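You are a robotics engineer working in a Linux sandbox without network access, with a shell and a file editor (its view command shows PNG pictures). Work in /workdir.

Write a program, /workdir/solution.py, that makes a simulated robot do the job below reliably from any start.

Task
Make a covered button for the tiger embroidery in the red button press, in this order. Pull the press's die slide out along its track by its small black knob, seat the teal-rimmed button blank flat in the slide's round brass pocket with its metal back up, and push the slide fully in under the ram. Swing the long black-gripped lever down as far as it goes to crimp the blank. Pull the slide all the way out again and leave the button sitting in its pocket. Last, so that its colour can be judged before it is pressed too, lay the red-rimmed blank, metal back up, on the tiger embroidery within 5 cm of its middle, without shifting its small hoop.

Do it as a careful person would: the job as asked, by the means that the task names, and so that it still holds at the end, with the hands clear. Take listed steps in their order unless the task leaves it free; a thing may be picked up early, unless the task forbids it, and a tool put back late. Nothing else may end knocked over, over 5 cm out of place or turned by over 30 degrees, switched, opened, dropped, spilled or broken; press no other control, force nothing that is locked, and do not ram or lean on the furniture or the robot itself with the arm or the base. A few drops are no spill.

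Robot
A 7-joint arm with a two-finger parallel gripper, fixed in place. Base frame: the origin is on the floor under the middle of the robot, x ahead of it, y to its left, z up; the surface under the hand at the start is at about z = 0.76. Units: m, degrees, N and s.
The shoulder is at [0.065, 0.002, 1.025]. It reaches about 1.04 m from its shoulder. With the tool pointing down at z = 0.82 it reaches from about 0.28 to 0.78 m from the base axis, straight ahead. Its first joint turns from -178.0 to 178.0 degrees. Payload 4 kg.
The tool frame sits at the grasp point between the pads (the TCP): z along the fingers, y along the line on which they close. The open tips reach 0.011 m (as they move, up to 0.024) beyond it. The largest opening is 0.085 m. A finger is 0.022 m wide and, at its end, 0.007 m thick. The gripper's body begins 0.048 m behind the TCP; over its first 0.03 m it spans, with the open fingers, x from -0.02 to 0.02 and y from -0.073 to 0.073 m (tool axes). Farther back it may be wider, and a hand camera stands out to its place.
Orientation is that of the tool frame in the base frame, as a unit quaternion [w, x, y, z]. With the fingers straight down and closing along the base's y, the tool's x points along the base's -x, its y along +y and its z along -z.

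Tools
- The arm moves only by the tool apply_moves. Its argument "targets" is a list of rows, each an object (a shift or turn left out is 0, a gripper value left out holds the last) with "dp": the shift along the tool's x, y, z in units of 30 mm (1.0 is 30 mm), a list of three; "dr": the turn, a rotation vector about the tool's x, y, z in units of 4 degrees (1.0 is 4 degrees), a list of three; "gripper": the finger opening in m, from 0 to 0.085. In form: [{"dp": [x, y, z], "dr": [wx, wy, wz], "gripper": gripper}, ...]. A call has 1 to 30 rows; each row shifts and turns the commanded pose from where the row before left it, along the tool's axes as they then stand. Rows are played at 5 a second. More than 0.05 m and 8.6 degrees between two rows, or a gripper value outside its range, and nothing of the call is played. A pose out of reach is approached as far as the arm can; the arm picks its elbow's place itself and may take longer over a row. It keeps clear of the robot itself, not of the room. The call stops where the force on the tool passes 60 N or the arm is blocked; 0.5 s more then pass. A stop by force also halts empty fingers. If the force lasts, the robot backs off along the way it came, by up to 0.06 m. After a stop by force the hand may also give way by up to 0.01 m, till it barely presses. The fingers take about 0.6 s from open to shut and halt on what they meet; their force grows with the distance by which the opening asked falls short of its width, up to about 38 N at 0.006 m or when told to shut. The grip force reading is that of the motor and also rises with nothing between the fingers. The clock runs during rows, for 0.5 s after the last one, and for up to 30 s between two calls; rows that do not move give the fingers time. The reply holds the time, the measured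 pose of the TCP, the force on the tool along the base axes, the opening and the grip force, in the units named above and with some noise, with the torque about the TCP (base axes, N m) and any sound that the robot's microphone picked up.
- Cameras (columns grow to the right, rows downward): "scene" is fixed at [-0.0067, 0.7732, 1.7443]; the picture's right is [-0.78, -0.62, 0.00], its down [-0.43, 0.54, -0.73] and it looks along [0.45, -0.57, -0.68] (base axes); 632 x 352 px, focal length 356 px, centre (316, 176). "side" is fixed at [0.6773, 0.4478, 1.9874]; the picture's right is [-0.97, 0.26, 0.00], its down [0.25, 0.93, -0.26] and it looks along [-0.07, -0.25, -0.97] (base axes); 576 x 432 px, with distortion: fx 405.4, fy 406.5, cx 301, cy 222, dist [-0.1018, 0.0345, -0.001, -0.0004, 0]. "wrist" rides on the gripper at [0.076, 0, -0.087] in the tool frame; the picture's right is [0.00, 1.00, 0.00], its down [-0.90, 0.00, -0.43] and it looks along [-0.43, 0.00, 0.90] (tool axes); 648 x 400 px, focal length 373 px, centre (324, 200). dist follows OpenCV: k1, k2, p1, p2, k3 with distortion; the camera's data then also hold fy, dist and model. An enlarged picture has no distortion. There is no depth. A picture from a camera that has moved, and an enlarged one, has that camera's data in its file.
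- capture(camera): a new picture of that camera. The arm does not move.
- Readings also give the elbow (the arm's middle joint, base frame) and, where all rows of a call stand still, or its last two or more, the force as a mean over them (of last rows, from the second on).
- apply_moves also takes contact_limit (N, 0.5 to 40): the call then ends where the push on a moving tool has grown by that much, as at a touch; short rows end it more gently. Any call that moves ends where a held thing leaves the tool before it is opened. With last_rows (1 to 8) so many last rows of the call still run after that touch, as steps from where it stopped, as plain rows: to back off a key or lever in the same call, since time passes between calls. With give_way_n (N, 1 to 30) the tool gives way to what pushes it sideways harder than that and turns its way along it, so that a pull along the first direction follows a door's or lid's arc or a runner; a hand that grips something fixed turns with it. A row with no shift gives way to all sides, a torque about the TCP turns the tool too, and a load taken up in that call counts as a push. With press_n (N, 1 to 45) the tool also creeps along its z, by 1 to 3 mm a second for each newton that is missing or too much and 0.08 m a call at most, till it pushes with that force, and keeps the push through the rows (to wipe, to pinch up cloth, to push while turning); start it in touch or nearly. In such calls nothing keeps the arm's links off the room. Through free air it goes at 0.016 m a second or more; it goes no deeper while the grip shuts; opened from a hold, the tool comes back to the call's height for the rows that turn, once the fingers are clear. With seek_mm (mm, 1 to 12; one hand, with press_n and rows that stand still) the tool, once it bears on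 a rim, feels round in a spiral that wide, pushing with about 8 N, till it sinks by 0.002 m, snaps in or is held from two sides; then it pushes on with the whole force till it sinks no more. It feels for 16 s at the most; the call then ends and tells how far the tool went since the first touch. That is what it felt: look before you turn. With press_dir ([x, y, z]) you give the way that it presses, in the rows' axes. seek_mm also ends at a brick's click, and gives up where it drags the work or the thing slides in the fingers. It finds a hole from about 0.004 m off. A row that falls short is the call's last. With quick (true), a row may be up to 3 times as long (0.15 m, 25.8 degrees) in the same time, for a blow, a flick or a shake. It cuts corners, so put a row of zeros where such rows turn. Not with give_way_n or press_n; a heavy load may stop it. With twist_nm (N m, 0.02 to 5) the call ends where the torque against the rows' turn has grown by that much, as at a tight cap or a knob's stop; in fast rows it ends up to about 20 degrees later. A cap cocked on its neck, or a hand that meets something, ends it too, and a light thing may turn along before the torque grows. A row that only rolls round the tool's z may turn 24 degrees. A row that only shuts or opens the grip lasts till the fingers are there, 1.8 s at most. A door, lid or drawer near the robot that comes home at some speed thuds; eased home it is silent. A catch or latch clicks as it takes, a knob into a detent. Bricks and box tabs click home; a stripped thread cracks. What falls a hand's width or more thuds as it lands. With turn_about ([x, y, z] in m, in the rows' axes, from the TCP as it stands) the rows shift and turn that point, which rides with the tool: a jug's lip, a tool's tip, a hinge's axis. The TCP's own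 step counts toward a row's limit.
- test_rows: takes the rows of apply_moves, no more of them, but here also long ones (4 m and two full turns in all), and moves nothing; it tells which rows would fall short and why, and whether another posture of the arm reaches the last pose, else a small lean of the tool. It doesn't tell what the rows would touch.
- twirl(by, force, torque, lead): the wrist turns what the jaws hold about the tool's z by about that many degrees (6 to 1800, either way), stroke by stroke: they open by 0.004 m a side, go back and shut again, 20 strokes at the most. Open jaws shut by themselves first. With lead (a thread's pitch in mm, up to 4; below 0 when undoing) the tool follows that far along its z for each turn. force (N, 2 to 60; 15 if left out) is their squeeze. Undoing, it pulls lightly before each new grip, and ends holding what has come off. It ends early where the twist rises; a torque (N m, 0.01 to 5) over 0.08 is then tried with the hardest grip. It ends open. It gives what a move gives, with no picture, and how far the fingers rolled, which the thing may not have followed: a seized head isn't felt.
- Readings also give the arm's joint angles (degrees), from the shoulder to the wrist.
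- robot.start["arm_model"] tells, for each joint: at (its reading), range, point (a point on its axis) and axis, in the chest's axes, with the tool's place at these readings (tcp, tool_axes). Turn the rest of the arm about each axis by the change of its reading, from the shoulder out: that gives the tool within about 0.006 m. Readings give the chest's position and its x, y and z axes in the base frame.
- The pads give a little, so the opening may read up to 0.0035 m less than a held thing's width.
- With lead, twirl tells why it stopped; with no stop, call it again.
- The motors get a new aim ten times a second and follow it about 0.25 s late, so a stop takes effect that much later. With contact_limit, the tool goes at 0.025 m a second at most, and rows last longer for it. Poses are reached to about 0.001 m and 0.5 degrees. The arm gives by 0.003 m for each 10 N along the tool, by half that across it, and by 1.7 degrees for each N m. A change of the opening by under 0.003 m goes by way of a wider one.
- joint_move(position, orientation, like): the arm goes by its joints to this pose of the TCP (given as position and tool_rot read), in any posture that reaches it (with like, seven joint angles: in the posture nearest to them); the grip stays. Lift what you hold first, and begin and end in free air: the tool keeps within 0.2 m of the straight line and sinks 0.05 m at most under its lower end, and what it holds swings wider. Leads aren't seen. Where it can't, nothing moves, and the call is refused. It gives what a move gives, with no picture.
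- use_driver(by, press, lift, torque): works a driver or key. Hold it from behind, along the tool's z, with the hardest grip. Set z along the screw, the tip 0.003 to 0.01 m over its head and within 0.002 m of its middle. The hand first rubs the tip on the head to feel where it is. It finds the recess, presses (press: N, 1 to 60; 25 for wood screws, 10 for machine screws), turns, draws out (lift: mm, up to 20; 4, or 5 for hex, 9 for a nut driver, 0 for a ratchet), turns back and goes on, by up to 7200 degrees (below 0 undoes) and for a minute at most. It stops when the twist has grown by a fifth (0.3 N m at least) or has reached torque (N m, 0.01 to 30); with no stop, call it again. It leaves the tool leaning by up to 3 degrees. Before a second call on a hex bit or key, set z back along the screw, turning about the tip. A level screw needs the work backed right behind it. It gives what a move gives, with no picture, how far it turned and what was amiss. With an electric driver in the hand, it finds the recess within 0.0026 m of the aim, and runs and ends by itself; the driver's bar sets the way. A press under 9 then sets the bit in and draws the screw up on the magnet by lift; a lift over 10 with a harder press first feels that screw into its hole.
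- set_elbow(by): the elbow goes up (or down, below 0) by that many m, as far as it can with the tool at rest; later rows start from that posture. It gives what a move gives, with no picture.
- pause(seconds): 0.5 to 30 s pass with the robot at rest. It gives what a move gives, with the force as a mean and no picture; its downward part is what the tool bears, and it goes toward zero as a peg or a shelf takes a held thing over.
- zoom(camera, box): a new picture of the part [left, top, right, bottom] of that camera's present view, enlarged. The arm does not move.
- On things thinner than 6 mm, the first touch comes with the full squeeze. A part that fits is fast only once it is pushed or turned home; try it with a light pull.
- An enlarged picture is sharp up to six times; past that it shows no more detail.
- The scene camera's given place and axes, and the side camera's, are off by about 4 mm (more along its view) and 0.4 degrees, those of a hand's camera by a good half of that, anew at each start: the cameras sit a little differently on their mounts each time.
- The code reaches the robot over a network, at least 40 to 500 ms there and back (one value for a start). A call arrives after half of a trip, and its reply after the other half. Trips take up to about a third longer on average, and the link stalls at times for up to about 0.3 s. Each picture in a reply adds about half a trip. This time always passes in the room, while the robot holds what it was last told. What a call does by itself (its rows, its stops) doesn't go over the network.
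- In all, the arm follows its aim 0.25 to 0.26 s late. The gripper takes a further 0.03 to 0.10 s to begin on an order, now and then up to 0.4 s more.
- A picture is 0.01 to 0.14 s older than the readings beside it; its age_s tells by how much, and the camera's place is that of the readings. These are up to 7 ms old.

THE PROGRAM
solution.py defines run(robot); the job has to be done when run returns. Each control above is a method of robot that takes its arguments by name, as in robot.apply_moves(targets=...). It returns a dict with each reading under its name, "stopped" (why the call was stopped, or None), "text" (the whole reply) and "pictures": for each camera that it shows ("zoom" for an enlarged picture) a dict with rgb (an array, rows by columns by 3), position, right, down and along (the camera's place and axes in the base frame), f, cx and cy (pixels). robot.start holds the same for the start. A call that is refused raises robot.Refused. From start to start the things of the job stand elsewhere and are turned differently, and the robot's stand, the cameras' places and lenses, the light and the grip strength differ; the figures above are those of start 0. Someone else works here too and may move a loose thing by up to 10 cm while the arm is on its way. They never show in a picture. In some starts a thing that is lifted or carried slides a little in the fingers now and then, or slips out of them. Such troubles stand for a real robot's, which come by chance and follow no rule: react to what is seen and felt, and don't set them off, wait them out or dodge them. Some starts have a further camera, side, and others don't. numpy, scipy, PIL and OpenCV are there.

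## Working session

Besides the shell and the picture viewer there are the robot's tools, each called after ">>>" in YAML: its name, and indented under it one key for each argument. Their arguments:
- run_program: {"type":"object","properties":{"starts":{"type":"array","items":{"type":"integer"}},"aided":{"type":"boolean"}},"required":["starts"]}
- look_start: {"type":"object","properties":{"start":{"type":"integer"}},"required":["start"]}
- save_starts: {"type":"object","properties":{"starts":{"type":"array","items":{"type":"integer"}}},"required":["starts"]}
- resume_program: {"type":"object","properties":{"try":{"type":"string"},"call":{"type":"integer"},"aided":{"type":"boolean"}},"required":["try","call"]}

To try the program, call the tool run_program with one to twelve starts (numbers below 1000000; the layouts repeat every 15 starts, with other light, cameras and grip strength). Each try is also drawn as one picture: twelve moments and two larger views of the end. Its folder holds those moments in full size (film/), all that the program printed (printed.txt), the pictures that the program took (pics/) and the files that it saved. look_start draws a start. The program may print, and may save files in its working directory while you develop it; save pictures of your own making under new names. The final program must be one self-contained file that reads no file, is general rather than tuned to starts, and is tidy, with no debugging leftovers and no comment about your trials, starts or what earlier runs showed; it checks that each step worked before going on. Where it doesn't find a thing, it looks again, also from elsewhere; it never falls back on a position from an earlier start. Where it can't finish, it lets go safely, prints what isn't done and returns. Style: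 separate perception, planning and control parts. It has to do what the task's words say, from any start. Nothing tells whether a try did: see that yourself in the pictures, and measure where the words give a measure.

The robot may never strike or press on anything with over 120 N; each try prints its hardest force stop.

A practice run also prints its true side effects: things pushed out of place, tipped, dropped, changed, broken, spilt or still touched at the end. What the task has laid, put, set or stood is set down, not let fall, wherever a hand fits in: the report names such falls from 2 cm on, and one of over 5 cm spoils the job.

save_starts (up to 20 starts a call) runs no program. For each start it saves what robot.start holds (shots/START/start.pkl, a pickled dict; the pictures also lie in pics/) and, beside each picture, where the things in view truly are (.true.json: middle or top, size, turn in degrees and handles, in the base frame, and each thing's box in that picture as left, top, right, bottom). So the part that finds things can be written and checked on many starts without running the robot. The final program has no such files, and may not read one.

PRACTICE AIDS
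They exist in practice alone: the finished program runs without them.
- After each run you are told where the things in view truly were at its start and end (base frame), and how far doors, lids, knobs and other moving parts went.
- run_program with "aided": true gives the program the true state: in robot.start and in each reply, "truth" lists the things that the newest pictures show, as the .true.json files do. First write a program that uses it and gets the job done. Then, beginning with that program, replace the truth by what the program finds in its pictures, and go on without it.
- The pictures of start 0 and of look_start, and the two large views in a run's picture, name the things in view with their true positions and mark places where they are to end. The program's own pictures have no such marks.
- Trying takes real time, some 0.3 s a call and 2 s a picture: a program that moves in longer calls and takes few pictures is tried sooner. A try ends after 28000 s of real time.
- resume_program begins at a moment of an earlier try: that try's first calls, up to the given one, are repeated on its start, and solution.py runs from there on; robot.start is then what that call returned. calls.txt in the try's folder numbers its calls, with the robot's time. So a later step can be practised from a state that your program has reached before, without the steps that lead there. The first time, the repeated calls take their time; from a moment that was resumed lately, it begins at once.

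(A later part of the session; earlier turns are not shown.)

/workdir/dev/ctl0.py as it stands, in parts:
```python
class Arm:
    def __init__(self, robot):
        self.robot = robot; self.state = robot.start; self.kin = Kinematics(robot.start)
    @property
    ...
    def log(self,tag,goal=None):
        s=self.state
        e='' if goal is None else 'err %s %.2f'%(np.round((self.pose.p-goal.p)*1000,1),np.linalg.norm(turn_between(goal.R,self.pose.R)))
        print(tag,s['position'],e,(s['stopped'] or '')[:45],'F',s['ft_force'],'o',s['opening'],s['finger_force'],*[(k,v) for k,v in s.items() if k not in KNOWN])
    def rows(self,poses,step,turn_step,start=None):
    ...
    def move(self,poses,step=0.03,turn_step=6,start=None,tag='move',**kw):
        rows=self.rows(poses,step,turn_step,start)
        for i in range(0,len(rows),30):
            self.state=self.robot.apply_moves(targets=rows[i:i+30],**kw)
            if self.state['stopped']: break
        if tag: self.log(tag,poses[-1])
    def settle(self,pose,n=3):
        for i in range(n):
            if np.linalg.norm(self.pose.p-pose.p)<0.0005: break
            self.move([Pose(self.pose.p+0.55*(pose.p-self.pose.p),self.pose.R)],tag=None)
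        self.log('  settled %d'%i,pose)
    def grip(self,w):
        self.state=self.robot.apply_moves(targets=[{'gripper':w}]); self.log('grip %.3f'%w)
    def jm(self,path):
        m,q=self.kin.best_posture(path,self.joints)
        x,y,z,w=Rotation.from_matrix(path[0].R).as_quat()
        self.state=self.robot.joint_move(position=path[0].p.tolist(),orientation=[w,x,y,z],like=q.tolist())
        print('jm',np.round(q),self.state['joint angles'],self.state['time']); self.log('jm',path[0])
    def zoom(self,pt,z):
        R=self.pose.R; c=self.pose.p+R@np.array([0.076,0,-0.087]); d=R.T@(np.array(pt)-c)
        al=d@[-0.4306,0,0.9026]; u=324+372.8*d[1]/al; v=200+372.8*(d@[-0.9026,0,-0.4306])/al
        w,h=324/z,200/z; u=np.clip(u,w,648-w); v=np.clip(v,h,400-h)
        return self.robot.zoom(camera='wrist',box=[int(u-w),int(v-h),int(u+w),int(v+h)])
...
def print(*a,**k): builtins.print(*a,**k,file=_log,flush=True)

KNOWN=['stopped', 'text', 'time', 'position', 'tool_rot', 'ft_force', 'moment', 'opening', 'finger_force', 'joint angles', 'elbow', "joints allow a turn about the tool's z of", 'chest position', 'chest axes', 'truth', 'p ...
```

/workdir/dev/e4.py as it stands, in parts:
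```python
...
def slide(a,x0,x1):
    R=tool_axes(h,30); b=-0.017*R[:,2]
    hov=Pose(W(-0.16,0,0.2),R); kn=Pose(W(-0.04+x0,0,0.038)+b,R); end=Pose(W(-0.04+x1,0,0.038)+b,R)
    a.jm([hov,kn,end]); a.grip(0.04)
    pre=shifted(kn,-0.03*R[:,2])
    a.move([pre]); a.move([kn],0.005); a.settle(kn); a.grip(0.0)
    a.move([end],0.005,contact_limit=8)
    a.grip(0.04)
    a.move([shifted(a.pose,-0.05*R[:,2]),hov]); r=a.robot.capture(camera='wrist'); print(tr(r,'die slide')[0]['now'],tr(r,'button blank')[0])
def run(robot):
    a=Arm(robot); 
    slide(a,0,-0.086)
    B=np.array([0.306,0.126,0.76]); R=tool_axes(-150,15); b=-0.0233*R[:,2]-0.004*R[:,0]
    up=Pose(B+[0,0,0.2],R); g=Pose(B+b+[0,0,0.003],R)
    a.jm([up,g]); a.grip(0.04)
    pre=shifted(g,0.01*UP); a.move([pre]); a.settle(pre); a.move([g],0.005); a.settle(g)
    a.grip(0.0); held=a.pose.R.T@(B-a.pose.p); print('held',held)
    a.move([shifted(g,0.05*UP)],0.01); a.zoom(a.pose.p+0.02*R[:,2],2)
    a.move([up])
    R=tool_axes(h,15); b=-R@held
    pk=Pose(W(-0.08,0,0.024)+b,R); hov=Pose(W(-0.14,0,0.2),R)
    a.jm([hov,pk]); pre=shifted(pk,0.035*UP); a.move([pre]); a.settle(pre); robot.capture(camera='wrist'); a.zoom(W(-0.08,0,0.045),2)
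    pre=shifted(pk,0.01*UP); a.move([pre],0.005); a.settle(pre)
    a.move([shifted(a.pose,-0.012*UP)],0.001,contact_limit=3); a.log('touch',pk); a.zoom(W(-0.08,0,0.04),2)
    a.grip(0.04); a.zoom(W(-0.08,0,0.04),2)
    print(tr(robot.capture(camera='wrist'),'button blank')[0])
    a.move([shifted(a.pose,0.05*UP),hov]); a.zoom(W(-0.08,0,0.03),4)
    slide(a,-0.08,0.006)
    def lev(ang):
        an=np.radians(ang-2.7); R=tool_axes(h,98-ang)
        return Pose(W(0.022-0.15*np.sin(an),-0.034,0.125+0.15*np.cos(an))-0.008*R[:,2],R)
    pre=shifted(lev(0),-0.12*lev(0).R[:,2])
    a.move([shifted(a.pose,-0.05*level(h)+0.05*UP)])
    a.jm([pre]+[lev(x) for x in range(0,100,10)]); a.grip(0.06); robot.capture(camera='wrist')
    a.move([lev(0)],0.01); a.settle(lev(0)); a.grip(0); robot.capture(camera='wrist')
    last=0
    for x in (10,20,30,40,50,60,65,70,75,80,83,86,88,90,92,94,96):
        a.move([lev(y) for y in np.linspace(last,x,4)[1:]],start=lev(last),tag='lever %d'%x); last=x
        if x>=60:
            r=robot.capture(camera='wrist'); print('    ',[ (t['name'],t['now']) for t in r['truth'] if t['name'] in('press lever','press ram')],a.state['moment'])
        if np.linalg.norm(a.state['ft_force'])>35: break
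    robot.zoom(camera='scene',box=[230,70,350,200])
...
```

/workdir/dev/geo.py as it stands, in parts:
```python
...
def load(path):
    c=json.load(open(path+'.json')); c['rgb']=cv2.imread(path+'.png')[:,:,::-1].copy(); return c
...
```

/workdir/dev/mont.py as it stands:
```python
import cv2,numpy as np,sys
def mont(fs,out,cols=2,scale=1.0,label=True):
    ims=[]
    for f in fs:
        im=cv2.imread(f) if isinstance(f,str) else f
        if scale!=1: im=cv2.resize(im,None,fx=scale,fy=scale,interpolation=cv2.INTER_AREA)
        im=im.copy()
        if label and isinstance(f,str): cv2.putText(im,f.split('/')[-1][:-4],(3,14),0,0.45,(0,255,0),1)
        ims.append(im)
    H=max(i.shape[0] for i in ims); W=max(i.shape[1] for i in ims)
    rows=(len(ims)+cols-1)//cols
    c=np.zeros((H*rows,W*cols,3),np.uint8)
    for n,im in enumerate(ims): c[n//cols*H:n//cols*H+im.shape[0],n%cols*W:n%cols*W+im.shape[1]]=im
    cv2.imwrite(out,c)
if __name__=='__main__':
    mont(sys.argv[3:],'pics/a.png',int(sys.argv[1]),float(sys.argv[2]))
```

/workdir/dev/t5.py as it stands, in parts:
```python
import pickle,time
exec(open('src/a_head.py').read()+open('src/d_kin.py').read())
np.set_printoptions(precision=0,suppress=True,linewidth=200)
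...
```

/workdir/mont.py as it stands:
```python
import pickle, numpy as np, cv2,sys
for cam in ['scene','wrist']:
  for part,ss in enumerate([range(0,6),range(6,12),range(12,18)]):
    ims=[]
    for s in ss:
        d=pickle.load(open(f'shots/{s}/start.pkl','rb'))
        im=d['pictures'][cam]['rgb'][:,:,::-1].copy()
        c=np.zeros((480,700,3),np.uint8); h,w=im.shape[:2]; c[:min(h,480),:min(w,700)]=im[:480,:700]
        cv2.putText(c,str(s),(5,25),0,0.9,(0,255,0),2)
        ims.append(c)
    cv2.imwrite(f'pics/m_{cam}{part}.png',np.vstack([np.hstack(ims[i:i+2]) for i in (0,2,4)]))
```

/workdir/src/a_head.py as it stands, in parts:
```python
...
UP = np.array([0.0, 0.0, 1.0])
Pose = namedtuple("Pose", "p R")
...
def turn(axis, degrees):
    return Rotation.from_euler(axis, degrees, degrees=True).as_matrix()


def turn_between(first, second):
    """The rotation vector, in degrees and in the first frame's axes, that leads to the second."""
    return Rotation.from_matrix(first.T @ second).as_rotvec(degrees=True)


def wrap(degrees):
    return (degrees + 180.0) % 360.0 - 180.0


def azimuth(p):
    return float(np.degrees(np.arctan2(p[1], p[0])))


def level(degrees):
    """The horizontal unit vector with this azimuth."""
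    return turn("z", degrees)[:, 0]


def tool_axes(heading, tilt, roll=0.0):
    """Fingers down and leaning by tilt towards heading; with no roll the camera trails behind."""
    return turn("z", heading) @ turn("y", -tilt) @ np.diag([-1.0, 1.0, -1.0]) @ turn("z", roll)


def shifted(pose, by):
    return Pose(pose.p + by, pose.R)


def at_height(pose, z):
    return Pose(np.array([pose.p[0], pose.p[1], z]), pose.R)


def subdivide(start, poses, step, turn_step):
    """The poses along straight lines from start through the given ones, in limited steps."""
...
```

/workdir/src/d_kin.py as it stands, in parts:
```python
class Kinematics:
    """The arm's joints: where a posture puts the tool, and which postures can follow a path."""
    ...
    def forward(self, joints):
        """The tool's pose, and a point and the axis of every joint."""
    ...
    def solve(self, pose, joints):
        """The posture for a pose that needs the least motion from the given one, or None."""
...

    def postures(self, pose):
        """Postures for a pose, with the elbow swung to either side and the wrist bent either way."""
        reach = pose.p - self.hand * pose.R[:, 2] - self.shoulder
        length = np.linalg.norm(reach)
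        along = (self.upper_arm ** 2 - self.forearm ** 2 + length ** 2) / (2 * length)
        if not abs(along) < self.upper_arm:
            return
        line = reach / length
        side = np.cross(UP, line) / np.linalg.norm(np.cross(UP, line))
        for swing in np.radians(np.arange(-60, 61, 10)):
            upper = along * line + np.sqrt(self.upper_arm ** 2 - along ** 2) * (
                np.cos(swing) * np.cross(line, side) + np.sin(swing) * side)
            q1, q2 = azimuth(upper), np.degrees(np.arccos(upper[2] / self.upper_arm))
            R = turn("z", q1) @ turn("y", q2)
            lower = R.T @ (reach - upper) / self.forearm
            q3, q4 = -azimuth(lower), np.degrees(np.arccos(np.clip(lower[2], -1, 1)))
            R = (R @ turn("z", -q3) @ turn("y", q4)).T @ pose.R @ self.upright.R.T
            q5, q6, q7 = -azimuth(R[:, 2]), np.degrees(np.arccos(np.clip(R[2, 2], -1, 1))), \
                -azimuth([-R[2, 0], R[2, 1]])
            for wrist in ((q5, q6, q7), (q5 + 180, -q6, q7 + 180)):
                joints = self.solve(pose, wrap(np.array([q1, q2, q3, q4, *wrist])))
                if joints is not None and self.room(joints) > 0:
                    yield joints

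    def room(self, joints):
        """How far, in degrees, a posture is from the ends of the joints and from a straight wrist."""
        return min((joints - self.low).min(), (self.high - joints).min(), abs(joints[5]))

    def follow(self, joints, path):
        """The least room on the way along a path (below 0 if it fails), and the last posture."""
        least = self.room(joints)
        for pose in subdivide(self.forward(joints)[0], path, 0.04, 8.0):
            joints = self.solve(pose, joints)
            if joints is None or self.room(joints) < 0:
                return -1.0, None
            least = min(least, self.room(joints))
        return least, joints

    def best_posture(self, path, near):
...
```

```bash
cd /workdir; python3 - <<'E'
s=open('src/a_head.py').read()
s=s.replace('''def tool_axes(heading, tilt, roll=0.0):
    """Fingers down and leaning by tilt towards heading; with no roll the camera trails behind."""
    return turn("z", heading) @ turn("y", -tilt) @ np.diag([-1.0, 1.0, -1.0]) @ turn("z", roll)
''','''def tool_axes(heading, tilt):
    """Fingers down, leaning by tilt towards heading and closing across it; the camera trails behind."""
    return turn("z", heading) @ turn("y", -tilt) @ np.diag([-1.0, 1.0, -1.0])


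def heading_of(R):
    return wrap(azimuth(R[:, 1]) - 90.0)
''')
open('src/a_head.py','w').write(s)
s=open('src/d_kin.py').read()
i=s.index('    def postures(')
s=s[:i]+'''    def postures(self, pose):
        """Postures for a pose, with the elbow swung more or less to either side."""
        reach = pose.p - self.hand * pose.R[:, 2] - self.shoulder
        length = np.linalg.norm(reach)
        along = (self.upper_arm ** 2 - self.forearm ** 2 + length ** 2) / (2 * length)
        if not abs(along) < self.upper_arm:
            return
        line = reach / length
        side = np.cross(UP, line) / np.linalg.norm(np.cross(UP, line))
        for swing in np.radians(np.arange(-60, 61, 10)):
            upper = along * line + np.sqrt(self.upper_arm ** 2 - along ** 2) * (
                np.cos(swing) * np.cross(line, side) + np.sin(swing) * side)
            q1 = azimuth(upper)
            q2 = np.degrees(np.arccos(np.clip(upper[2] / self.upper_arm, -1, 1)))
            R = turn("z", q1) @ turn("y", q2)
            lower = R.T @ (reach - upper) / self.forearm
            q3, q4 = -azimuth(lower), np.degrees(np.arccos(np.clip(lower[2], -1, 1)))
            R = (R @ turn("z", -q3) @ turn("y", q4)).T @ pose.R @ self.upright.R.T
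            q5, q6 = -azimuth(R[:, 2]), np.degrees(np.arccos(np.clip(R[2, 2], -1, 1)))
            q7 = -azimuth([-R[2, 0], R[2, 1]])
            joints = self.solve(pose, np.array([q1, q2, q3, q4, q5, q6, q7]))
            if joints is not None and self.room(joints) > 0:
                yield joints

    def room(self, joints):
        """Degrees left to the joints' ends, to a straight wrist and to an elbow below the shoulder."""
        return min((joints - self.low).min(), (self.high - joints).min(), joints[5], 95.0 - abs(joints[1]))

    def follow(self, joints, path):
        """The least room on the way along a path (below 0 where it fails), and the last posture."""
        least = np.inf
        for pose in subdivide(self.forward(joints)[0], path, 0.05, 10.0):
            joints = self.solve(pose, joints)
            if joints is None or self.room(joints) < 0:
                return -1.0, None
            least = min(least, self.room(joints))
        return least, joints
'''
open('src/d_kin.py','w').write(s)
E
cat > src/e_route.py <<'E'


def crossings(start, goal, height):
    """Ways from one pose to another at no less than a height: turning the short way, and the long way."""
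    first, last = at_height(start, max(start.p[2], height)), at_height(goal, max(goal.p[2], height))
    radii = [np.hypot(*first.p[:2]), np.hypot(*last.p[:2])]
    short = wrap(heading_of(last.R) - heading_of(first.R))
    lean = turn_between(first.R, turn("z", -short) @ last.R)
    for spin in (short, short - np.copysign(360.0, short)):
        way = [first]
        for part in np.linspace(0.0, 1.0, 9)[1:]:
            p = first.p + part * (last.p - first.p)
            p[:2] *= max(1.0, np.interp(part, [0, 1], radii) * 0.95 / max(np.hypot(*p[:2]), 1e-6))
            way.append(Pose(p, turn("z", part * spin) @ first.R
                            @ Rotation.from_rotvec(part * lean, degrees=True).as_matrix()))
        yield way + [goal]


def direct_route(kinematics, joints, path, height):
    """(room, way): the better way from a posture to the start of a path, judged with the path."""
    best = (-1.0, None)
    for way in crossings(kinematics.forward(joints)[0], path[0], height):
        room, _ = kinematics.follow(joints, way + path[1:])
        if room > best[0]:
            best = (room, way)
        if room >= AMPLE_ROOM:
            break
    return best


def staging_pose(pose):
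    """A place high up and near the robot, where the arm is free to change its posture."""
    return Pose(STAGE_RADIUS * level(azimuth(pose.p)) + STAGE_HEIGHT * UP, tool_axes(heading_of(pose.R), 0.0))


def staged_route(kinematics, joints, path, height):
    """(room, posture, way): a new posture at the staging pose, and the way from there to a path."""
    stage = staging_pose(path[0])
    way = next(crossings(stage, path[0], height))
    best, best_merit = (-1.0, None, None), -np.inf
    for posture in kinematics.postures(stage):
        room, _ = kinematics.follow(posture, way + path[1:])
        merit = min(room, 25.0) - 0.02 * np.abs(posture - joints).max() - 0.05 * abs(posture[2])
        if room > 0 and merit > best_merit:
            best, best_merit = (room, posture, way), merit
    return best
E
cat > dev/t6.py <<'E'
import pickle,time
exec(open('src/a_head.py').read()+open('src/d_kin.py').read()+open('src/e_route.py').read())
AMPLE_ROOM=12; STAGE_RADIUS=0.45; STAGE_HEIGHT=1.10
np.set_printoptions(precision=0,suppress=True,linewidth=200)
d=pickle.load(open('shots/0/start.pkl','rb')); k=Kinematics(d)
q0=np.array(d['joint angles'])
for die,h in [([0.86,0.01],0),([0.81,-0.19],0),([0.474,-0.742],-45),([0.86,0.2],0),([0.65,0.0],0)]:
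    O=np.array([*die,0.76]); Rp=turn('z',h); W=lambda *x:O+Rp@np.array(x)
    print('==',die)
    def show(n,path):
        t=time.time(); r,q,way=staged_route(k,q0,path,0.93)
        if q is None: print(n,'none'); return
        print(n,'room %.0f'%r,q,k.follow(q,way+path[1:2])[1],'%.1fs'%(time.time()-t))
    R=tool_axes(h,30); b=-0.017*R[:,2]
    show(f'knob',[Pose(W(-0.15,0,0.2),R),Pose(W(-0.04,0,0.038)+b,R),Pose(W(-0.12,0,0.038)+b,R),Pose(W(-0.15,0,0.2),R)])
    path=[]
    for a in np.linspace(0,90,10):
        an=np.radians(a-2.7); path.append(Pose(W(0.022-0.15*np.sin(an),-0.034,0.125+0.15*np.cos(an)),tool_axes(h,98-a)))
    show('lever',[shifted(path[0],-0.1*path[0].R[:,2])]+path)
    R=tool_axes(h,15); b=-0.0235*R[:,2]
    place=[Pose(W(-0.14,0,0.17),R),Pose(W(-0.08,0,0.034)+b,R)]
    for B in ([0.271,-0.037],[0.306,0.126],[0.507,0.059]):
        B=np.array([*turn('z',h)[:2,:2]@B,0.76]); out=[]
        for hh in range(-180,180,30):
            R=tool_axes(hh+azimuth(B),15); g=Pose(B-0.0235*R[:,2]+[0,0,0.004],R); up=at_height(g,0.93)
            best=max(staged_route(k,q0,[up,g]+way+place,0.93)[0] for way in crossings(g,place[0],0.93))
            out.append(best)
        print('carry',np.array(out))
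E
time python3 dev/t6.py
```

```text
== [0.86, 0.01]
knob room 25 [-49.  29. -82.  83.  29.  92. 149.] [-21.  66. -51.  70.  73.  42. 135.] 0.2s
lever none
carry [12. 10.  5.  0. -1. -1. -1. -1. -1.  0.  6. 10.]
carry [24. 22. 18. 11.  3. -1. -1. -1.  1.  8. 16. 21.]
carry [26. 25. 23. 26. 26. 25. 24. 24. 26. 25. 26. 25.]
== [0.81, -0.19]
knob room 28 [  25.   15.   58.   86.  -13.   86. -147.] [  -3.   56.   33.   77.  -65.   38. -115.] 0.2s
lever room 18 [   8.   12.   35.   85.   -7.   85. -153.] [ -17.   57.   14.   91. -157.   72.  -23.] 0.2s
carry [13. 11.  6.  0. -1. -1. -1. -1. -1.  0.  7. 11.]
carry [23. 22. 17. 12.  4. -1. -1. -1.  1.  9. 16. 21.]
carry [32. 32. 30. 27. 25. 27. 22. 25. 26. 32. 32. 32.]
== [0.474, -0.742]
knob room 24 [ -47.   16.   27.   80.   -7.   87. -151.] [ -60.   63.   16.   54.  -37.   40. -138.] 0.2s
lever room 22 [ -49.   16.   27.   79.   -7.   87. -150.] [ -72.   64.   -1.   71. -148.   57.  -22.] 0.3s
carry [16. 14.  8.  1. -1. -1. -1. -1.  0.  7. 12. 16.]
carry [23. 21. 16.  8.  0. -1. -1. -1.  3. 11. 17. 22.]
carry [26. 26. 25. 22. 19. 16. 24. 25. 24. 26. 27. 27.]
== [0.86, 0.2]
knob room 29 [-23.  19. -57.  83.  16.  87. 146.] [  5.  63. -32.  61.  59.  42. 127.] 0.2s
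lever room 12 [-13.  14. -35.  84.   8.  85. 159.] [ 12.  59. -10.  84. 163.  65.  19.] 0.3s
carry [12. 10.  5.  0. -1. -1. -1. -1. -1.  0.  6. 10.]
carry [23. 22. 17. 11.  3. -1. -1. -1.  1.  8. 16. 21.]
carry [29. 29. 27. 25. 29. 27. 24. 20. 23. 25. 26. 29.]
== [0.65, 0.0]
knob room 14 [-50.  29. -82.  83.  29.  92. 150.] [-25.  43. -35. 117. 105.  22.  83.] 0.2s
lever none
carry [12. 10.  5.  0. -1. -1. -1. -1. -1.  0.  6. 10.]
carry [24. 22. 18. 11.  4. -1. -1. -1.  1.  8. 16. 21.]
carry [32. 32. 32. 32. 27. 27. 24. 25. 26. 32. 32. 32.]
real	1m56.014s
user	1m55.836s
sys	0m0.109s
```

```bash
cd /workdir; cat > dev/t6.py <<'E'
import pickle,time
exec(open('src/a_head.py').read()+open('src/d_kin.py').read()+open('src/e_route.py').read())
AMPLE_ROOM=12; STAGE_RADIUS=0.45; STAGE_HEIGHT=1.10
np.set_printoptions(precision=0,suppress=True,linewidth=200)
d=pickle.load(open('shots/0/start.pkl','rb')); k=Kinematics(d)
q0=np.array(d['joint angles'])
for die,h in [([0.86,0.01],0),([0.81,-0.19],0),([0.474,-0.742],-45),([0.65,0.0],0)]:
    O=np.array([*die,0.76]); Rp=turn('z',h); W=lambda *x:O+Rp@np.array(x)
    print('==',die)
    for t0,t1,side in [(93,3,0),(85,8,0),(75,10,0),(65,15,0),(98,8,20),(98,8,-20),(98,8,30),(98,8,-30)]:
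        path=[]
        for a in np.linspace(0,90,10):
            an=np.radians(a-2.7); ax=Rp@np.array([-np.sin(an),0,np.cos(an)])
            R=Rotation.from_rotvec(ax*side,degrees=True).as_matrix()@tool_axes(h,t0+(t1-t0)*a/90)
            path.append(Pose(W(0.022-0.15*np.sin(an),-0.034,0.125+0.15*np.cos(an)),R))
        r,q,way=staged_route(k,q0,[shifted(path[0],-0.1*path[0].R[:,2])]+path,0.93)
        print(t0,t1,side,'room %.0f'%r,q,*([k.follow(q,way+path[:1])[1],k.follow(q,way+path)[1]] if q is not None else []))
E
python3 dev/t6.py
```

```text
== [0.86, 0.01]
93 3 0 room -1 None
85 8 0 room 8 [  53.   37.  103.   86.  -37.  101. -135.] [  34.   71.   73.   92. -167.   53.  -73.] [  21.   62.   66.   57.  -58.   81. -150.]
75 10 0 room 21 [  54.   25.   87.   86.  -25.   92. -149.] [  27.   55.   54.   88. -149.   38.  -64.] [  18.   56.   52.   60.  -46.   71. -154.]
65 15 0 room 25 [  54.   25.   87.   86.  -25.   92. -149.] [  22.   49.   47.   81. -119.   27.  -85.] [  22.   54.   55.   69.  -51.   64. -148.]
98 8 20 room 17 [  51.   25.   87.   86.  -25.   92. -126.] [   5.   63.   33.   84. -157.   77.  -42.] [  31.   66.   72.   57.  -44.   74. -158.]
98 8 -20 room 11 [-50.  35. -90.  83.  35.  96. 123.] [-10.  65. -34.  84. 162.  76.  41.] [-32.  69. -71.  52.  46.  76. 164.]
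98 8 30 room 16 [  49.   37.  103.   86.  -37.  101. -101.] [   1.   67.   37.   75. -150.   84.  -52.] [  37.   74.   86.   57.  -50.   77. -158.]
98 8 -30 room 10 [-47.  40. -97.  83.  40. 100. 106.] [ -4.  67. -33.  76. 151.  81.  48.] [-36.  77. -85.  50.  49.  79. 165.]
== [0.81, -0.19]
93 3 0 room 22 [   8.   12.   35.   85.   -7.   85. -153.] [ -17.   54.   14.   91. -153.   66.  -26.] [  -7.   56.   37.   50.  -33.   78. -144.]
85 8 0 room 27 [  24.   15.   58.   86.  -13.   86. -146.] [  -8.   52.   29.   91. -148.   60.  -40.] [  -3.   55.   46.   59.  -43.   73. -137.]
75 10 0 room 29 [  24.   15.   58.   86.  -13.   86. -146.] [  -8.   47.   29.   88. -133.   46.  -51.] [  -2.   53.   45.   63.  -43.   70. -135.]
65 15 0 room 29 [  24.   15.   58.   86.  -13.   86. -146.] [  -9.   44.   27.   82. -110.   36.  -72.] [  -1.   51.   45.   70.  -47.   63. -130.]
98 8 20 room 31 [   5.   12.   34.   85.   -7.   85. -131.] [ -32.   63.    4.   74. -126.   75.  -38.] [  15.   57.   61.   70.  -38.   59. -139.]
98 8 -20 room -1 None
98 8 30 room 27 [   4.   12.   34.   85.   -7.   85. -120.] [ -35.   68.    3.   61. -114.   78.  -49.] [  23.   63.   71.   74.  -40.   55. -140.]
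98 8 -30 room -1 None
== [0.474, -0.742]
93 3 0 room -1 None
85 8 0 room 22 [ -49.   16.   27.   79.   -7.   87. -150.] [ -73.   57.   -3.   71. -137.   40.  -31.] [ -62.   67.   31.   24.  -32.   85. -151.]
75 10 0 room 29 [ -34.   18.   49.   80.  -14.   88. -143.] [ -64.   54.   15.   68. -121.   35.  -59.] [ -59.   65.   41.   32.  -42.   82. -146.]
65 15 0 room 29 [ -34.   18.   49.   80.  -14.   88. -143.] [-63.  53.  18.  60. -91.  31. -91.] [ -56.   61.   42.   44.  -45.   72. -140.]
98 8 20 room 22 [ -51.   16.   27.   79.   -7.   87. -128.] [ -81.   73.   -7.   49. -113.   62.  -49.] [ -43.   64.   56.   45.  -36.   69. -147.]
98 8 -20 room -1 None
98 8 30 room 13 [ -52.   16.   27.   79.   -7.   87. -117.] [ -82.   82.   -6.   26. -100.   68.  -68.] [ -34.   67.   65.   52.  -36.   63. -147.]
98 8 -30 room -1 None
== [0.65, 0.0]
93 3 0 room -1 None
85 8 0 room -1 None
75 10 0 room 4 [-53.  40. -97.  83.  40. 100. 142.] [-54.  58. -79. 127. 156.  61.  68.] [-48.  46. -72. 106.  57.  59. 135.]
65 15 0 room 14 [-54.  35. -90.  83.  35.  96. 148.] [-53.  45. -74. 121. 139.  44.  69.] [-48.  41. -67. 111.  57.  48. 134.]
98 8 20 room -1 None
98 8 -20 room -1 None
98 8 30 room -1 None
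98 8 -30 room -1 None
```

```bash
cd /workdir; cat >> dev/ctl0.py <<'E'
AMPLE_ROOM=12; STAGE_RADIUS=0.45; STAGE_HEIGHT=1.10
def go(a,path,height=0.93):
    room,way=direct_route(a.kin,a.joints,path,height)
    if room<AMPLE_ROOM:
        r2,q,w2=staged_route(a.kin,a.joints,path,height)
        if r2>room:
            st=staging_pose(path[0]); back=Pose(staging_pose(a.pose).p,a.pose.R)
            a.move([back],0.04,tag=None)
            x,y,z,w=Rotation.from_matrix(st.R).as_quat()
            a.state=a.robot.joint_move(position=st.p.tolist(),orientation=[w,x,y,z],like=q.tolist()); way=w2; room=r2
            print('jm',np.round(q),a.joints,a.state['time'])
    a.move(way,0.04,7,tag='go room %.0f'%room); print('  q',a.joints,a.state['time'])
E
python3 - <<'E'
s=open('/workdir/dev/e4.py').read()
s=s.replace("a.jm([hov,kn,end])","go(a,[hov,kn,end])").replace("a.jm([hov,pk])","go(a,[hov,pk])")
s=s.replace("a.jm([up,g])","R2=tool_axes(h,15); pl=[Pose(W(-0.14,0,0.2),R2),Pose(W(-0.08,0,0.05),R2)]; go(a,[up,g]+next(crossings(g,pl[0],0.93))+pl)")
s=s.replace("a.jm([pre]+[lev(x) for x in range(0,100,10)])","go(a,[pre]+[lev(x) for x in range(0,100,10)])").replace("98-ang","75-ang*65/90")
open('/workdir/dev/e4.py','w').write(s)
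s=open('/workdir/dev/ctl0.py').read()
s=s.replace("if k not in KNOWN]","if k not in KNOWN and not k.startswith('stopped') and k!='mean force']")
open('/workdir/dev/ctl0.py','w').write(s)
E
cat src/a_head.py src/d_kin.py src/e_route.py dev/ctl0.py dev/e4.py > solution.py
```

```text
(no output)
```

>>> run_program:
  starts: [0]
  aided: true

```text
start 0: the program ran to its end; ended at 144 s after 92 calls; force stops 0; side effects: press lever was not taken as far as it goes; picture: runs/007_start0/film.png
truly, at the start (base frame, m): die slide middle [0.849, 0.01, 0.78], slid to 0.0 (shut 0.0, open 0.08); button blank middle [0.306, 0.126, 0.767], turned 133.0 degrees; press die top [0.86, 0.01, 0.784], turned -90.0 degrees; press lever middle [0.887, -0.024, 0.984], turned to -0.0 degrees (shut 0.0, open 90.0); button blank middle [0.365, 0.408, 0.767], turned 71.0 degrees; tiger embroidery hoop middle [0.613, 0.565, 0.767], turned 10.0 degrees; winder crank middle [0.534, -0.03, 0.823], turned to 0.0 degrees (shut 0.0, open 360.0); winder chuck middle [0.565, 0.07, 0.806], turned to 0.0 degrees (shut 0.0, open 360.0)
truly, at the end (base frame, m): die slide middle [0.769, 0.01, 0.78], slid to 0.0797 (shut 0.0, open 0.08); button blank middle [0.781, 0.009, 0.793], turned -79.0 degrees; press die top [0.78, 0.01, 0.784], turned -90.0 degrees; press lever middle [0.887, -0.024, 0.984], turned to -0.0 degrees (shut 0.0, open 90.0); button blank middle [0.365, 0.408, 0.767], turned 71.0 degrees; tiger embroidery hoop middle [0.613, 0.565, 0.767], turned 10.0 degrees; press ram middle [0.86, 0.01, 0.874], slid to 0.0 (shut -0.001, open 0.031); winder chuck middle [0.565, 0.07, 0.806], turned to 0.0 degrees (shut 0.0, open 360.0); winder crank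 middle [0.534, -0.03, 0.823], turned to 0.0 degrees (shut 0.0, open 360.0); empty spool middle [0.665, 0.15, 0.78], turned -90.0 degrees; button blank middle [0.745, 0.16, 0.767], turned -10.0 degrees; empty spool middle [0.68, 0.195, 0.78], turned -90.0 degrees; floss cone middle [0.565, 0.18, 0.824], turned -90.0 degrees; floss bobbin middle [0.755, 0.295, 0.763], turned -105.0 degrees; floss bobbin middle [0.902, 0.245, 0.767], turned -87.0 degrees; floss bobbin middle [0.75, 0.35, 0.763], turned -65.0 degrees
truly, parts that move: die slide slides from 0 (shut) to 80 (open) mm: 0 at the start, 0 to 80 on the way, 79.7 at the end; press lever turns from 0 (shut) to 90 (open) degrees: -0 at the start, -0 to 62.2 on the way, -0 at the end; winder crank turns from 0 (shut) to 360 (open) degrees: 0 at the start, 0 to 0 on the way, 0 at the end; winder chuck turns from 0 (shut) to 360 (open) degrees: 0 at the start, 0 to 0 on the way, 0 at the end; press ram slides from -1 (shut) to 31 (open) mm: 0 at the start, 0 to 20.7 on the way, 0 at the end; bobbin box lid turns from 0 (shut) to 100 (open) degrees: -0 at the start, -0 to -0 on the way, -0 at the end
```

```bash
cd /workdir; d=$(ls -d runs/* | tail -1); cat $d/log.txt | sed -n '/^held/,$p' | cut -c1-200;  python3 dev/mont.py 3 0.66 $(ls $d/pics/*zoom.png) $(ls $d/pics/*wrist.png | sed -n '6,7p')
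```

```text
held [ 0.00444994 -0.00012571  0.02624333]
move [0.3077, 0.1265, 0.8363] err [-0.2 -0.6 -0.2] 0.34  F [0.7, 0.2, 0.7] o 0.0288 37.9
move [0.3064, 0.1283, 0.9617] err [0.4 2.3 1.7] 0.29  F [0.2, -0.2, -0.1] o 0.0288 37.4
go room 24 [0.7191, 0.009, 0.9573] err [-0.9 -1.  -2.7] 0.24  F [-1.1, 0.9, 0.5] o 0.0288 37.7
  q [-23.7  53.8 -61.   63.2  52.1  72.  150.8] 53.6
move [0.7776, 0.0102, 0.8458] err [0.1 0.1 0.3] 0.26  F [0.2, 1.1, 0.4] o 0.0288 37.5
  settled 0 [0.7776, 0.0102, 0.8458] err [0.1 0.1 0.3] 0.26  F [0.2, 1.1, 0.4] o 0.0288 37.5
move [0.7785, 0.0123, 0.8203] err [ 1.   2.2 -0.2] 0.26  F [-0.9, -0.9, -0.1] o 0.0288 37.6
  settled 2 [0.7783, 0.0101, 0.8195] err [ 0.8 -0.  -1. ] 0.17  F [0.1, 0.3, -0.5] o 0.0288 38.1
move [0.778, 0.0089, 0.815] err [-0.3 -1.2  7.5] 0.13 stopped in row 9: the force on the tool chang F [-0.1, -0.2, 0.0] o 0.0288 37.7
touch [0.778, 0.0089, 0.815] err [ 0.5 -1.2  4.5] 0.18 stopped in row 9: the force on the tool chang F [-0.1, -0.2, 0.0] o 0.0288 37.7
grip 0.040 [0.778, 0.0093, 0.8149]   F [-0.3, 0.8, -0.2] o 0.0399 0.0
{'name': 'button blank', 'centre': [0.78, 0.009, 0.793], 'size': [0.029, 0.029, 0.014], 'yaw': -79.0, 'tilt': 0, 'foot_top_z': [0.785, 0.8]}
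move [0.7216, 0.0084, 0.9574] err [ 1.6 -1.6 -2.6] 0.42  F [-0.9, -0.4, 0.6] o 0.0399 0.0
go room 24 [0.6988, 0.0111, 0.9617] err [-1.2  1.1  1.7] 0.20  F [-0.6, -0.4, 0.0] o 0.0399 0.0
  q [-31.8  44.  -59.3  88.3  61.5  47.3 134.3] 70.3
grip 0.040 [0.6989, 0.0112, 0.9615]   F [0.2, -1.0, 0.4] o 0.0399 0.0
move [0.7185, 0.0101, 0.8414] err [2.  0.1 2.7] 0.09  F [0.0, 0.0, 0.0] o 0.0399 0.1
move [0.7306, 0.0106, 0.8106] err [-0.9  0.6 -2.1] 0.20  F [-0.3, -0.6, -0.8] o 0.0399 0.1
  settled 2 [0.7316, 0.0105, 0.8129] err [0.1 0.5 0.2] 0.20  F [-0.5, -0.3, -0.1] o 0.0399 0.1
grip 0.000 [0.7303, 0.0103, 0.8115]   F [-1.7, -2.0, 0.0] o 0.0159 37.9
move [0.81, 0.0101, 0.8116] err [-7.5  0.1 -1.1] 0.48 stopped in row 18: the force on the tool chan F [-1.3, 0.7, -0.8] o 0.0159 38.2
grip 0.040 [0.8105, 0.0093, 0.8136]   F [-0.9, -0.5, -0.4] o 0.0402 0.0
move [0.7003, 0.0077, 0.9601] err [ 0.3 -2.3  0.1] 0.12  F [1.1, -0.5, 0.5] o 0.0402 0.0
-0.0 {'name': 'button blank', 'centre': [0.86, 0.009, 0.793], 'size': [0.029, 0.029, 0.014], 'yaw': -79.0, 'tilt': 0, 'foot_top_z': [0.785, 0.8]}
move [0.6514, 0.0096, 1.0111] err [1.1 1.9 1. ] 0.16  F [-0.2, 0.2, 0.3] o 0.0402 0.1
go room 13 [0.7637, -0.0251, 1.0673] err [-1.7 -1.1 -0.7] 0.33  F [-0.1, 0.0, -0.7] o 0.0402 0.1
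  q [-44.4  49.5 -66.7 109.8 152.7  45.2  62. ] 91.7
grip 0.060 [0.7637, -0.025, 1.067]   F [0.2, -0.1, 0.6] o 0.0598 0.0
move [0.8819, -0.0225, 1.0357] err [ 0.6  1.5 -1.2] 0.18  F [0.0, 0.1, 0.1] o 0.0598 0.0
  settled 2 [0.8818, -0.0238, 1.0372] err [0.5 0.2 0.3] 0.18  F [0.8, 0.4, -0.7] o 0.0598 0.0
grip 0.000 [0.882, -0.0238, 1.0365]   F [-0.8, -1.4, -0.1] o 0.0233 37.2
lever 10 [0.8567, -0.0239, 1.0371] err [1.2 0.1 0.3] 0.49  F [0.7, -0.1, 1.4] o 0.0233 37.6
lever 20 [0.8307, -0.0242, 1.0335] err [ 0.3 -0.2  1.4] 0.48  F [2.3, -0.4, 2.1] o 0.0233 37.7
lever 30 [0.8065, -0.0239, 1.0261] err [-0.3  0.1  3. ] 0.41  F [-0.7, -1.6, 5.9] o 0.0233 38.0
lever 40 [0.7842, -0.024, 1.0155] err [-1.1  0.   5.6] 0.93  F [-2.8, -3.3, 9.0] o 0.0233 37.9
lever 50 [0.7636, -0.0238, 1.0012] err [-3.1  0.2  8.2] 0.89  F [-8.7, -2.8, 12.1] o 0.0233 37.9
lever 60 [0.7452, -0.0239, 0.9832] err [-6.4  0.1 10.4] 1.12  F [-19.6, -3.7, 16.6] o 0.0233 37.8
     [('press lever', 53.0), ('press ram', 0.0177)] [0.03, -0.22, -0.03]
lever 65 [0.7373, -0.024, 0.9734] err [-8.1  0.  11.6] 1.03  F [-24.3, -5.6, 19.1] o 0.0233 37.5
     [('press lever', 57.6), ('press ram', 0.0192)] [0.03, -0.39, -0.04]
lever 70 [0.7296, -0.0239, 0.9609] err [-10.7   0.1  10.7] 0.92  F [-29.0, -4.5, 19.1] o 0.0233 38.2
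     [('press lever', 62.1), ('press ram', 0.0207)] [0.01, -0.47, -0.1]
lever back [0.7745, -0.0239, 1.0041] err [-1.1  0.1  2.3] 0.23  F [-2.9, -2.2, 5.5] o 0.0228 37.8
lever back [0.8567, -0.0239, 1.0249] err [  1.2   0.1 -11.9] 1.49  F [0.1, -2.5, -12.8] o 0.0228 37.7
grip 0.060 [0.8562, -0.0236, 1.0254]   F [-0.2, -0.1, -0.3] o 0.0598 0.1
     [('press lever', -0.0), ('press ram', 0.0)]
move [0.762, -0.0248, 1.0728] err [-2.6 -1.5  7.3] 1.51  F [0.3, -1.7, 0.4] o 0.0598 0.1
go room 17 [0.7018, 0.0111, 0.9609] err [1.8 1.1 0.9] 0.53  F [-0.1, -0.3, 0.2] o 0.0598 0.1
  q [-29.5  41.6 -53.4  88.4  56.9  43.3 137.3] 127.4
grip 0.040 [0.7018, 0.0109, 0.9608]   F [0.1, 0.9, 0.0] o 0.0401 0.0
move [0.7952, 0.0098, 0.8373] err [-1.3 -0.2 -1.4] 0.12  F [-0.2, 0.9, 0.3] o 0.0401 0.0
move [0.8122, 0.0102, 0.8142] err [0.7 0.2 1.5] 0.36  F [0.1, 0.4, 0.0] o 0.0401 0.1
  settled 2 [0.8116, 0.01, 0.8128] err [0.1 0.  0.1] 0.26  F [0.0, 0.5, 0.4] o 0.0401 0.1
grip 0.000 [0.8115, 0.0102, 0.8128]   F [1.0, 0.5, 0.1] o 0.0159 37.7
move [0.7321, 0.0098, 0.813] err [ 6.6 -0.2  0.3] 0.12 stopped in row 18: the force on the tool chan F [1.1, 0.3, -0.8] o 0.0159 38.0
grip 0.040 [0.7315, 0.0106, 0.8152]   F [0.1, -0.1, 0.4] o 0.0401 0.0
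move [0.6981, 0.0059, 0.9589] err [-1.9 -4.1 -1.1] 0.12  F [-0.4, -1.1, 0.5] o 0.0401 0.0
0.0797 {'name': 'button blank', 'centre': [0.781, 0.009, 0.793], 'size': [0.029, 0.029, 0.014], 'yaw': -79.0, 'tilt': 0, 'foot_top_z': [0.785, 0.8]}
```

View /workdir/pics/a.png

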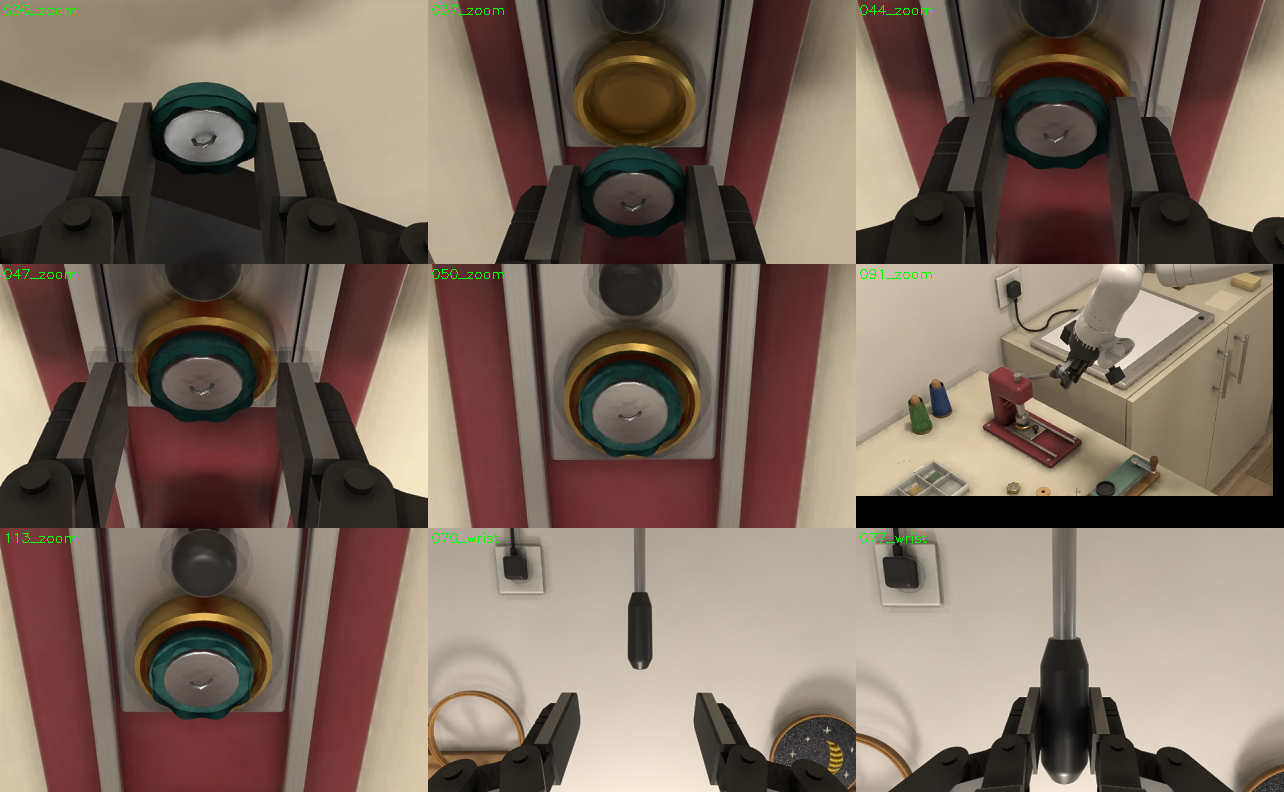

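```bash
cd /workdir; awk '$2>78 && $2<93' runs/007_start0/calls.txt | tr '\n' ';'; cat > dev/e5.py <<'E'
O=np.array([0.86,0.01,0.76]); h=0; Rp=turn('z',h); W=lambda *x:O+Rp@np.array(x)
def state(robot):
    r=robot.zoom(camera='scene',box=[230,70,350,200]); return [ (t['name'],t['now']) for t in r['truth'] if t['name'] in('press lever','press ram')]
def run(robot):
    a=Arm(robot)
    def lev(ang):
        an=np.radians(ang-2.7); R=tool_axes(h,55+ang/9)
        return Pose(W(0.022-0.168*np.sin(an),-0.034,0.125+0.168*np.cos(an))-0.008*R[:,2],R)
    pre=shifted(lev(0),-0.10*lev(0).R[:,2])
    go(a,[pre]+[lev(x) for x in range(0,100,10)]); a.grip(0.06); a.zoom(W(0.029,-0.034,0.28),3)
    a.move([lev(0)],0.01); a.settle(lev(0)); a.grip(0); robot.capture(camera='wrist')
    last=0
    def rep(x):
        an=np.radians(x-2.7); F=np.array(a.state['ft_force']); d=a.pose.p-W(0.022,-0.034,0.125)
        print('%3d Ft %5.1f Fr %5.1f Fy %5.1f r %.1f ang %.1f o %.1f'%(x,F@[np.cos(an),0,np.sin(an)],F@[-np.sin(an),0,np.cos(an)],F[1],np.linalg.norm(d)*1000,np.degrees(np.arctan2(-d[0],d[2])),a.state['opening']*1000),a.state['moment'],a.state['stopped'] or '',state(robot) if x in(30,60) or x>=78 else '',*[(k,v) for k,v in a.state.items() if k not in KNOWN])
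    for x in (10,20,30,40,50,60,70,75,80,83,86,88,90,92,94,96,98,100):
        a.move([lev(y) for y in np.linspace(last,x,4)[1:]],start=lev(last),tag=None); last=x; rep(x)
        if np.linalg.norm(a.state['ft_force'])>35: break
    for x in (70,45,20,5):
        a.move([lev(y) for y in np.linspace(last,x,7)[1:]],start=lev(last),tag=None); last=x; rep(x)
    a.grip(0.06); print(state(robot))
    a.move([shifted(a.pose,-0.1*a.pose.R[:,2])])
E
python3 - <<'E'
import pickle
d=pickle.load(open('/workdir/shots/0/start.pkl','rb'))
open('/workdir/dev/model0.py','w').write('MODEL0=%r\n'%{k:d[k] for k in ('arm_model','chest position','chest axes')})
s=open('/workdir/dev/ctl0.py').read()
s=s.replace("Kinematics(robot.start)","Kinematics(robot.start if 'arm_model' in robot.start else MODEL0)")
open('/workdir/dev/ctl0.py','w').write(s)
E
cat src/a_head.py src/d_kin.py src/e_route.py dev/model0.py dev/ctl0.py dev/e5.py > solution.py
```

```text
48 78.9 s apply_moves;49 83.4 s apply_moves;50 84.5 s apply_moves;51 86.6 s apply_moves;52 86.8 s capture;53 88.4 s apply_moves;54 91.7 s apply_moves;55 92.8 s apply_moves;
```

>>> resume_program:
  try: "007_start0"
  call: 53
  aided: true

```text
start 0: the program ran to its end; ended at 134 s after 39 calls; force stops 0; side effects: none; picture: runs/008_start0/film.png
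truly, at the start (base frame, m): die slide middle [0.849, 0.01, 0.78], slid to 0.0 (shut 0.0, open 0.08); button blank middle [0.306, 0.126, 0.767], turned 133.0 degrees; press die top [0.86, 0.01, 0.784], turned -90.0 degrees; press lever middle [0.887, -0.024, 0.984], turned to -0.0 degrees (shut 0.0, open 90.0); button blank middle [0.365, 0.408, 0.767], turned 71.0 degrees; tiger embroidery hoop middle [0.613, 0.565, 0.767], turned 10.0 degrees; winder crank middle [0.534, -0.03, 0.823], turned to 0.0 degrees (shut 0.0, open 360.0); winder chuck middle [0.565, 0.07, 0.806], turned to 0.0 degrees (shut 0.0, open 360.0)
truly, at the end (base frame, m): die slide middle [0.849, 0.01, 0.78], slid to 0.0 (shut 0.0, open 0.08); button blank middle [0.86, 0.009, 0.793], turned -79.0 degrees; press die top [0.86, 0.01, 0.784], turned -90.0 degrees; press lever middle [0.887, -0.024, 0.984], turned to -0.0 degrees (shut 0.0, open 90.0); button blank middle [0.365, 0.408, 0.767], turned 71.0 degrees; tiger embroidery hoop middle [0.613, 0.565, 0.767], turned 10.0 degrees; press ram middle [0.86, 0.01, 0.874], slid to 0.0 (shut -0.001, open 0.031); winder crank middle [0.534, -0.03, 0.823], turned to 0.0 degrees (shut 0.0, open 360.0); winder chuck middle [0.565, 0.07, 0.806], turned to 0.0 degrees (shut 0.0, open 360.0); empty spool middle [0.665, 0.15, 0.78], turned -90.0 degrees; button blank middle [0.745, 0.16, 0.767], turned -10.0 degrees; empty spool middle [0.68, 0.195, 0.78], turned -90.0 degrees; floss cone middle [0.565, 0.18, 0.824], turned -90.0 degrees; floss cone middle [1.07, 0.08, 0.808], turned -90.0 degrees
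truly, parts that move: die slide slides from 0 (shut) to 80 (open) mm: 0 at the start, 0 to 80 on the way, 0 at the end; press lever turns from 0 (shut) to 90 (open) degrees: -0 at the start, -0 to 84.6 on the way, -0 at the end; winder crank turns from 0 (shut) to 360 (open) degrees: 0 at the start, 0 to 0 on the way, 0 at the end; winder chuck turns from 0 (shut) to 360 (open) degrees: 0 at the start, 0 to 0 on the way, 0 at the end; press ram slides from -1 (shut) to 31 (open) mm: 0 at the start, 0 to 28.2 on the way, 0 at the end; bobbin box lid turns from 0 (shut) to 100 (open) degrees: -0 at the start, -0 to -0 on the way, -0 at the end; practice hoop screw turns from -360 (shut) to 0 (open) degrees: 0 at the start, 0 to 0 on the way, 0 at the end
```

```bash
cd /workdir; d=$(ls -d runs/* | tail -1); echo $d; cat $d/log.txt | cut -c1-200
```

```text
runs/008_start0
go room 12 [0.7994, -0.025, 1.1152] err [-2.  -1.   0.4] 0.26  F [-0.2, 0.5, -0.1] o 0.0402 0.1
  q [-34.   37.7 -55.6  81.6  70.8  30.3 130.9] 90.6
grip 0.060 [0.7992, -0.0252, 1.1153]   F [-0.1, -0.1, 0.3] o 0.0604 0.1
move [0.8853, -0.0218, 1.0536] err [ 1.9  2.2 -3.8] 0.27  F [-0.5, -0.1, 0.6] o 0.0604 0.0
  settled 2 [0.8834, -0.0238, 1.0578] err [0.  0.2 0.4] 0.23  F [-0.3, 0.0, -0.2] o 0.0604 0.1
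grip 0.000 [0.8834, -0.024, 1.0577]   F [-0.4, -0.1, 0.1] o 0.0236 37.7
 10 Ft   0.8 Fr   0.8 Fy   0.9 r 173.6 ang 9.2 o 23.6 [0.0, -0.07, 0.02]  
 20 Ft   3.0 Fr  -1.5 Fy   0.5 r 174.5 ang 18.2 o 23.6 [0.06, -0.28, 0.07]  
 30 Ft   4.8 Fr  -2.1 Fy   2.1 r 174.9 ang 27.5 o 23.6 [-0.03, -0.38, 0.03]  [('press lever', 29.6), ('press ram', 0.0099)]
 40 Ft   5.8 Fr  -2.9 Fy  -0.1 r 175.8 ang 37.1 o 23.6 [-0.02, -0.39, 0.02]  
 50 Ft   5.1 Fr  -3.9 Fy   0.5 r 175.8 ang 46.6 o 23.6 [-0.15, -0.3, -0.09]  
 60 Ft   3.4 Fr  -4.9 Fy   0.8 r 175.8 ang 55.9 o 23.6 [0.01, -0.37, 0.0]  [('press lever', 60.0), ('press ram', 0.02)]
 70 Ft   3.3 Fr  -4.2 Fy  -0.5 r 175.1 ang 65.4 o 23.6 [0.09, -0.37, 0.02]  
 75 Ft   3.2 Fr  -4.2 Fy   1.5 r 174.8 ang 70.0 o 23.6 [-0.02, -0.38, -0.04]  
 80 Ft   3.2 Fr  -2.9 Fy   0.6 r 174.4 ang 74.4 o 23.6 [0.0, -0.38, 0.03]  [('press lever', 79.8), ('press ram', 0.0266)]
 83 Ft   4.6 Fr  -1.5 Fy   1.2 r 174.2 ang 77.5 o 23.6 [0.07, -0.32, 0.02]  [('press lever', 83.0), ('press ram', 0.0277)]
 86 Ft  11.9 Fr  -1.1 Fy   0.3 r 174.0 ang 78.5 o 23.6 [0.16, -0.26, 0.43]  [('press lever', 84.0), ('press ram', 0.028)]
 88 Ft  18.3 Fr   0.4 Fy  -0.9 r 173.9 ang 78.8 o 23.6 [0.13, -0.07, 0.01]  [('press lever', 84.2), ('press ram', 0.0281)]
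 90 Ft  25.0 Fr  -0.5 Fy   1.4 r 174.1 ang 78.9 o 23.6 [0.14, -0.19, -0.02]  [('press lever', 84.3), ('press ram', 0.0281)]
 92 Ft  30.7 Fr   0.7 Fy  -0.6 r 174.2 ang 79.1 o 23.6 [0.1, -0.29, 0.01]  [('press lever', 84.4), ('press ram', 0.0281)]
 94 Ft  37.4 Fr   1.7 Fy   1.0 r 174.2 ang 79.4 o 23.6 [-0.02, -0.37, 0.03]  [('press lever', 84.6), ('press ram', 0.0282)]
 70 Ft   1.4 Fr  -4.5 Fy   0.7 r 174.7 ang 67.2 o 23.6 [0.02, 0.26, 0.04]  
 45 Ft  -0.8 Fr   1.4 Fy   1.7 r 175.9 ang 43.5 o 23.6 [0.09, 0.18, 0.2]  
 20 Ft   0.9 Fr   3.5 Fy   1.4 r 175.1 ang 18.6 o 23.6 [-0.01, 0.24, 0.03]  
  5 Ft  -0.8 Fr  -1.6 Fy  -0.6 r 173.7 ang 4.3 o 23.6 [-0.02, 0.2, 0.22]  
grip 0.060 [0.869, -0.0239, 1.0591]   F [0.4, -0.3, -0.6] o 0.0595 0.0
[('press lever', -0.0), ('press ram', 0.0)]
move [0.7865, -0.0233, 1.1149] err [-0.1  0.7 -0.9] 0.15  F [0.2, -0.1, -0.5] o 0.0595 0.0
```

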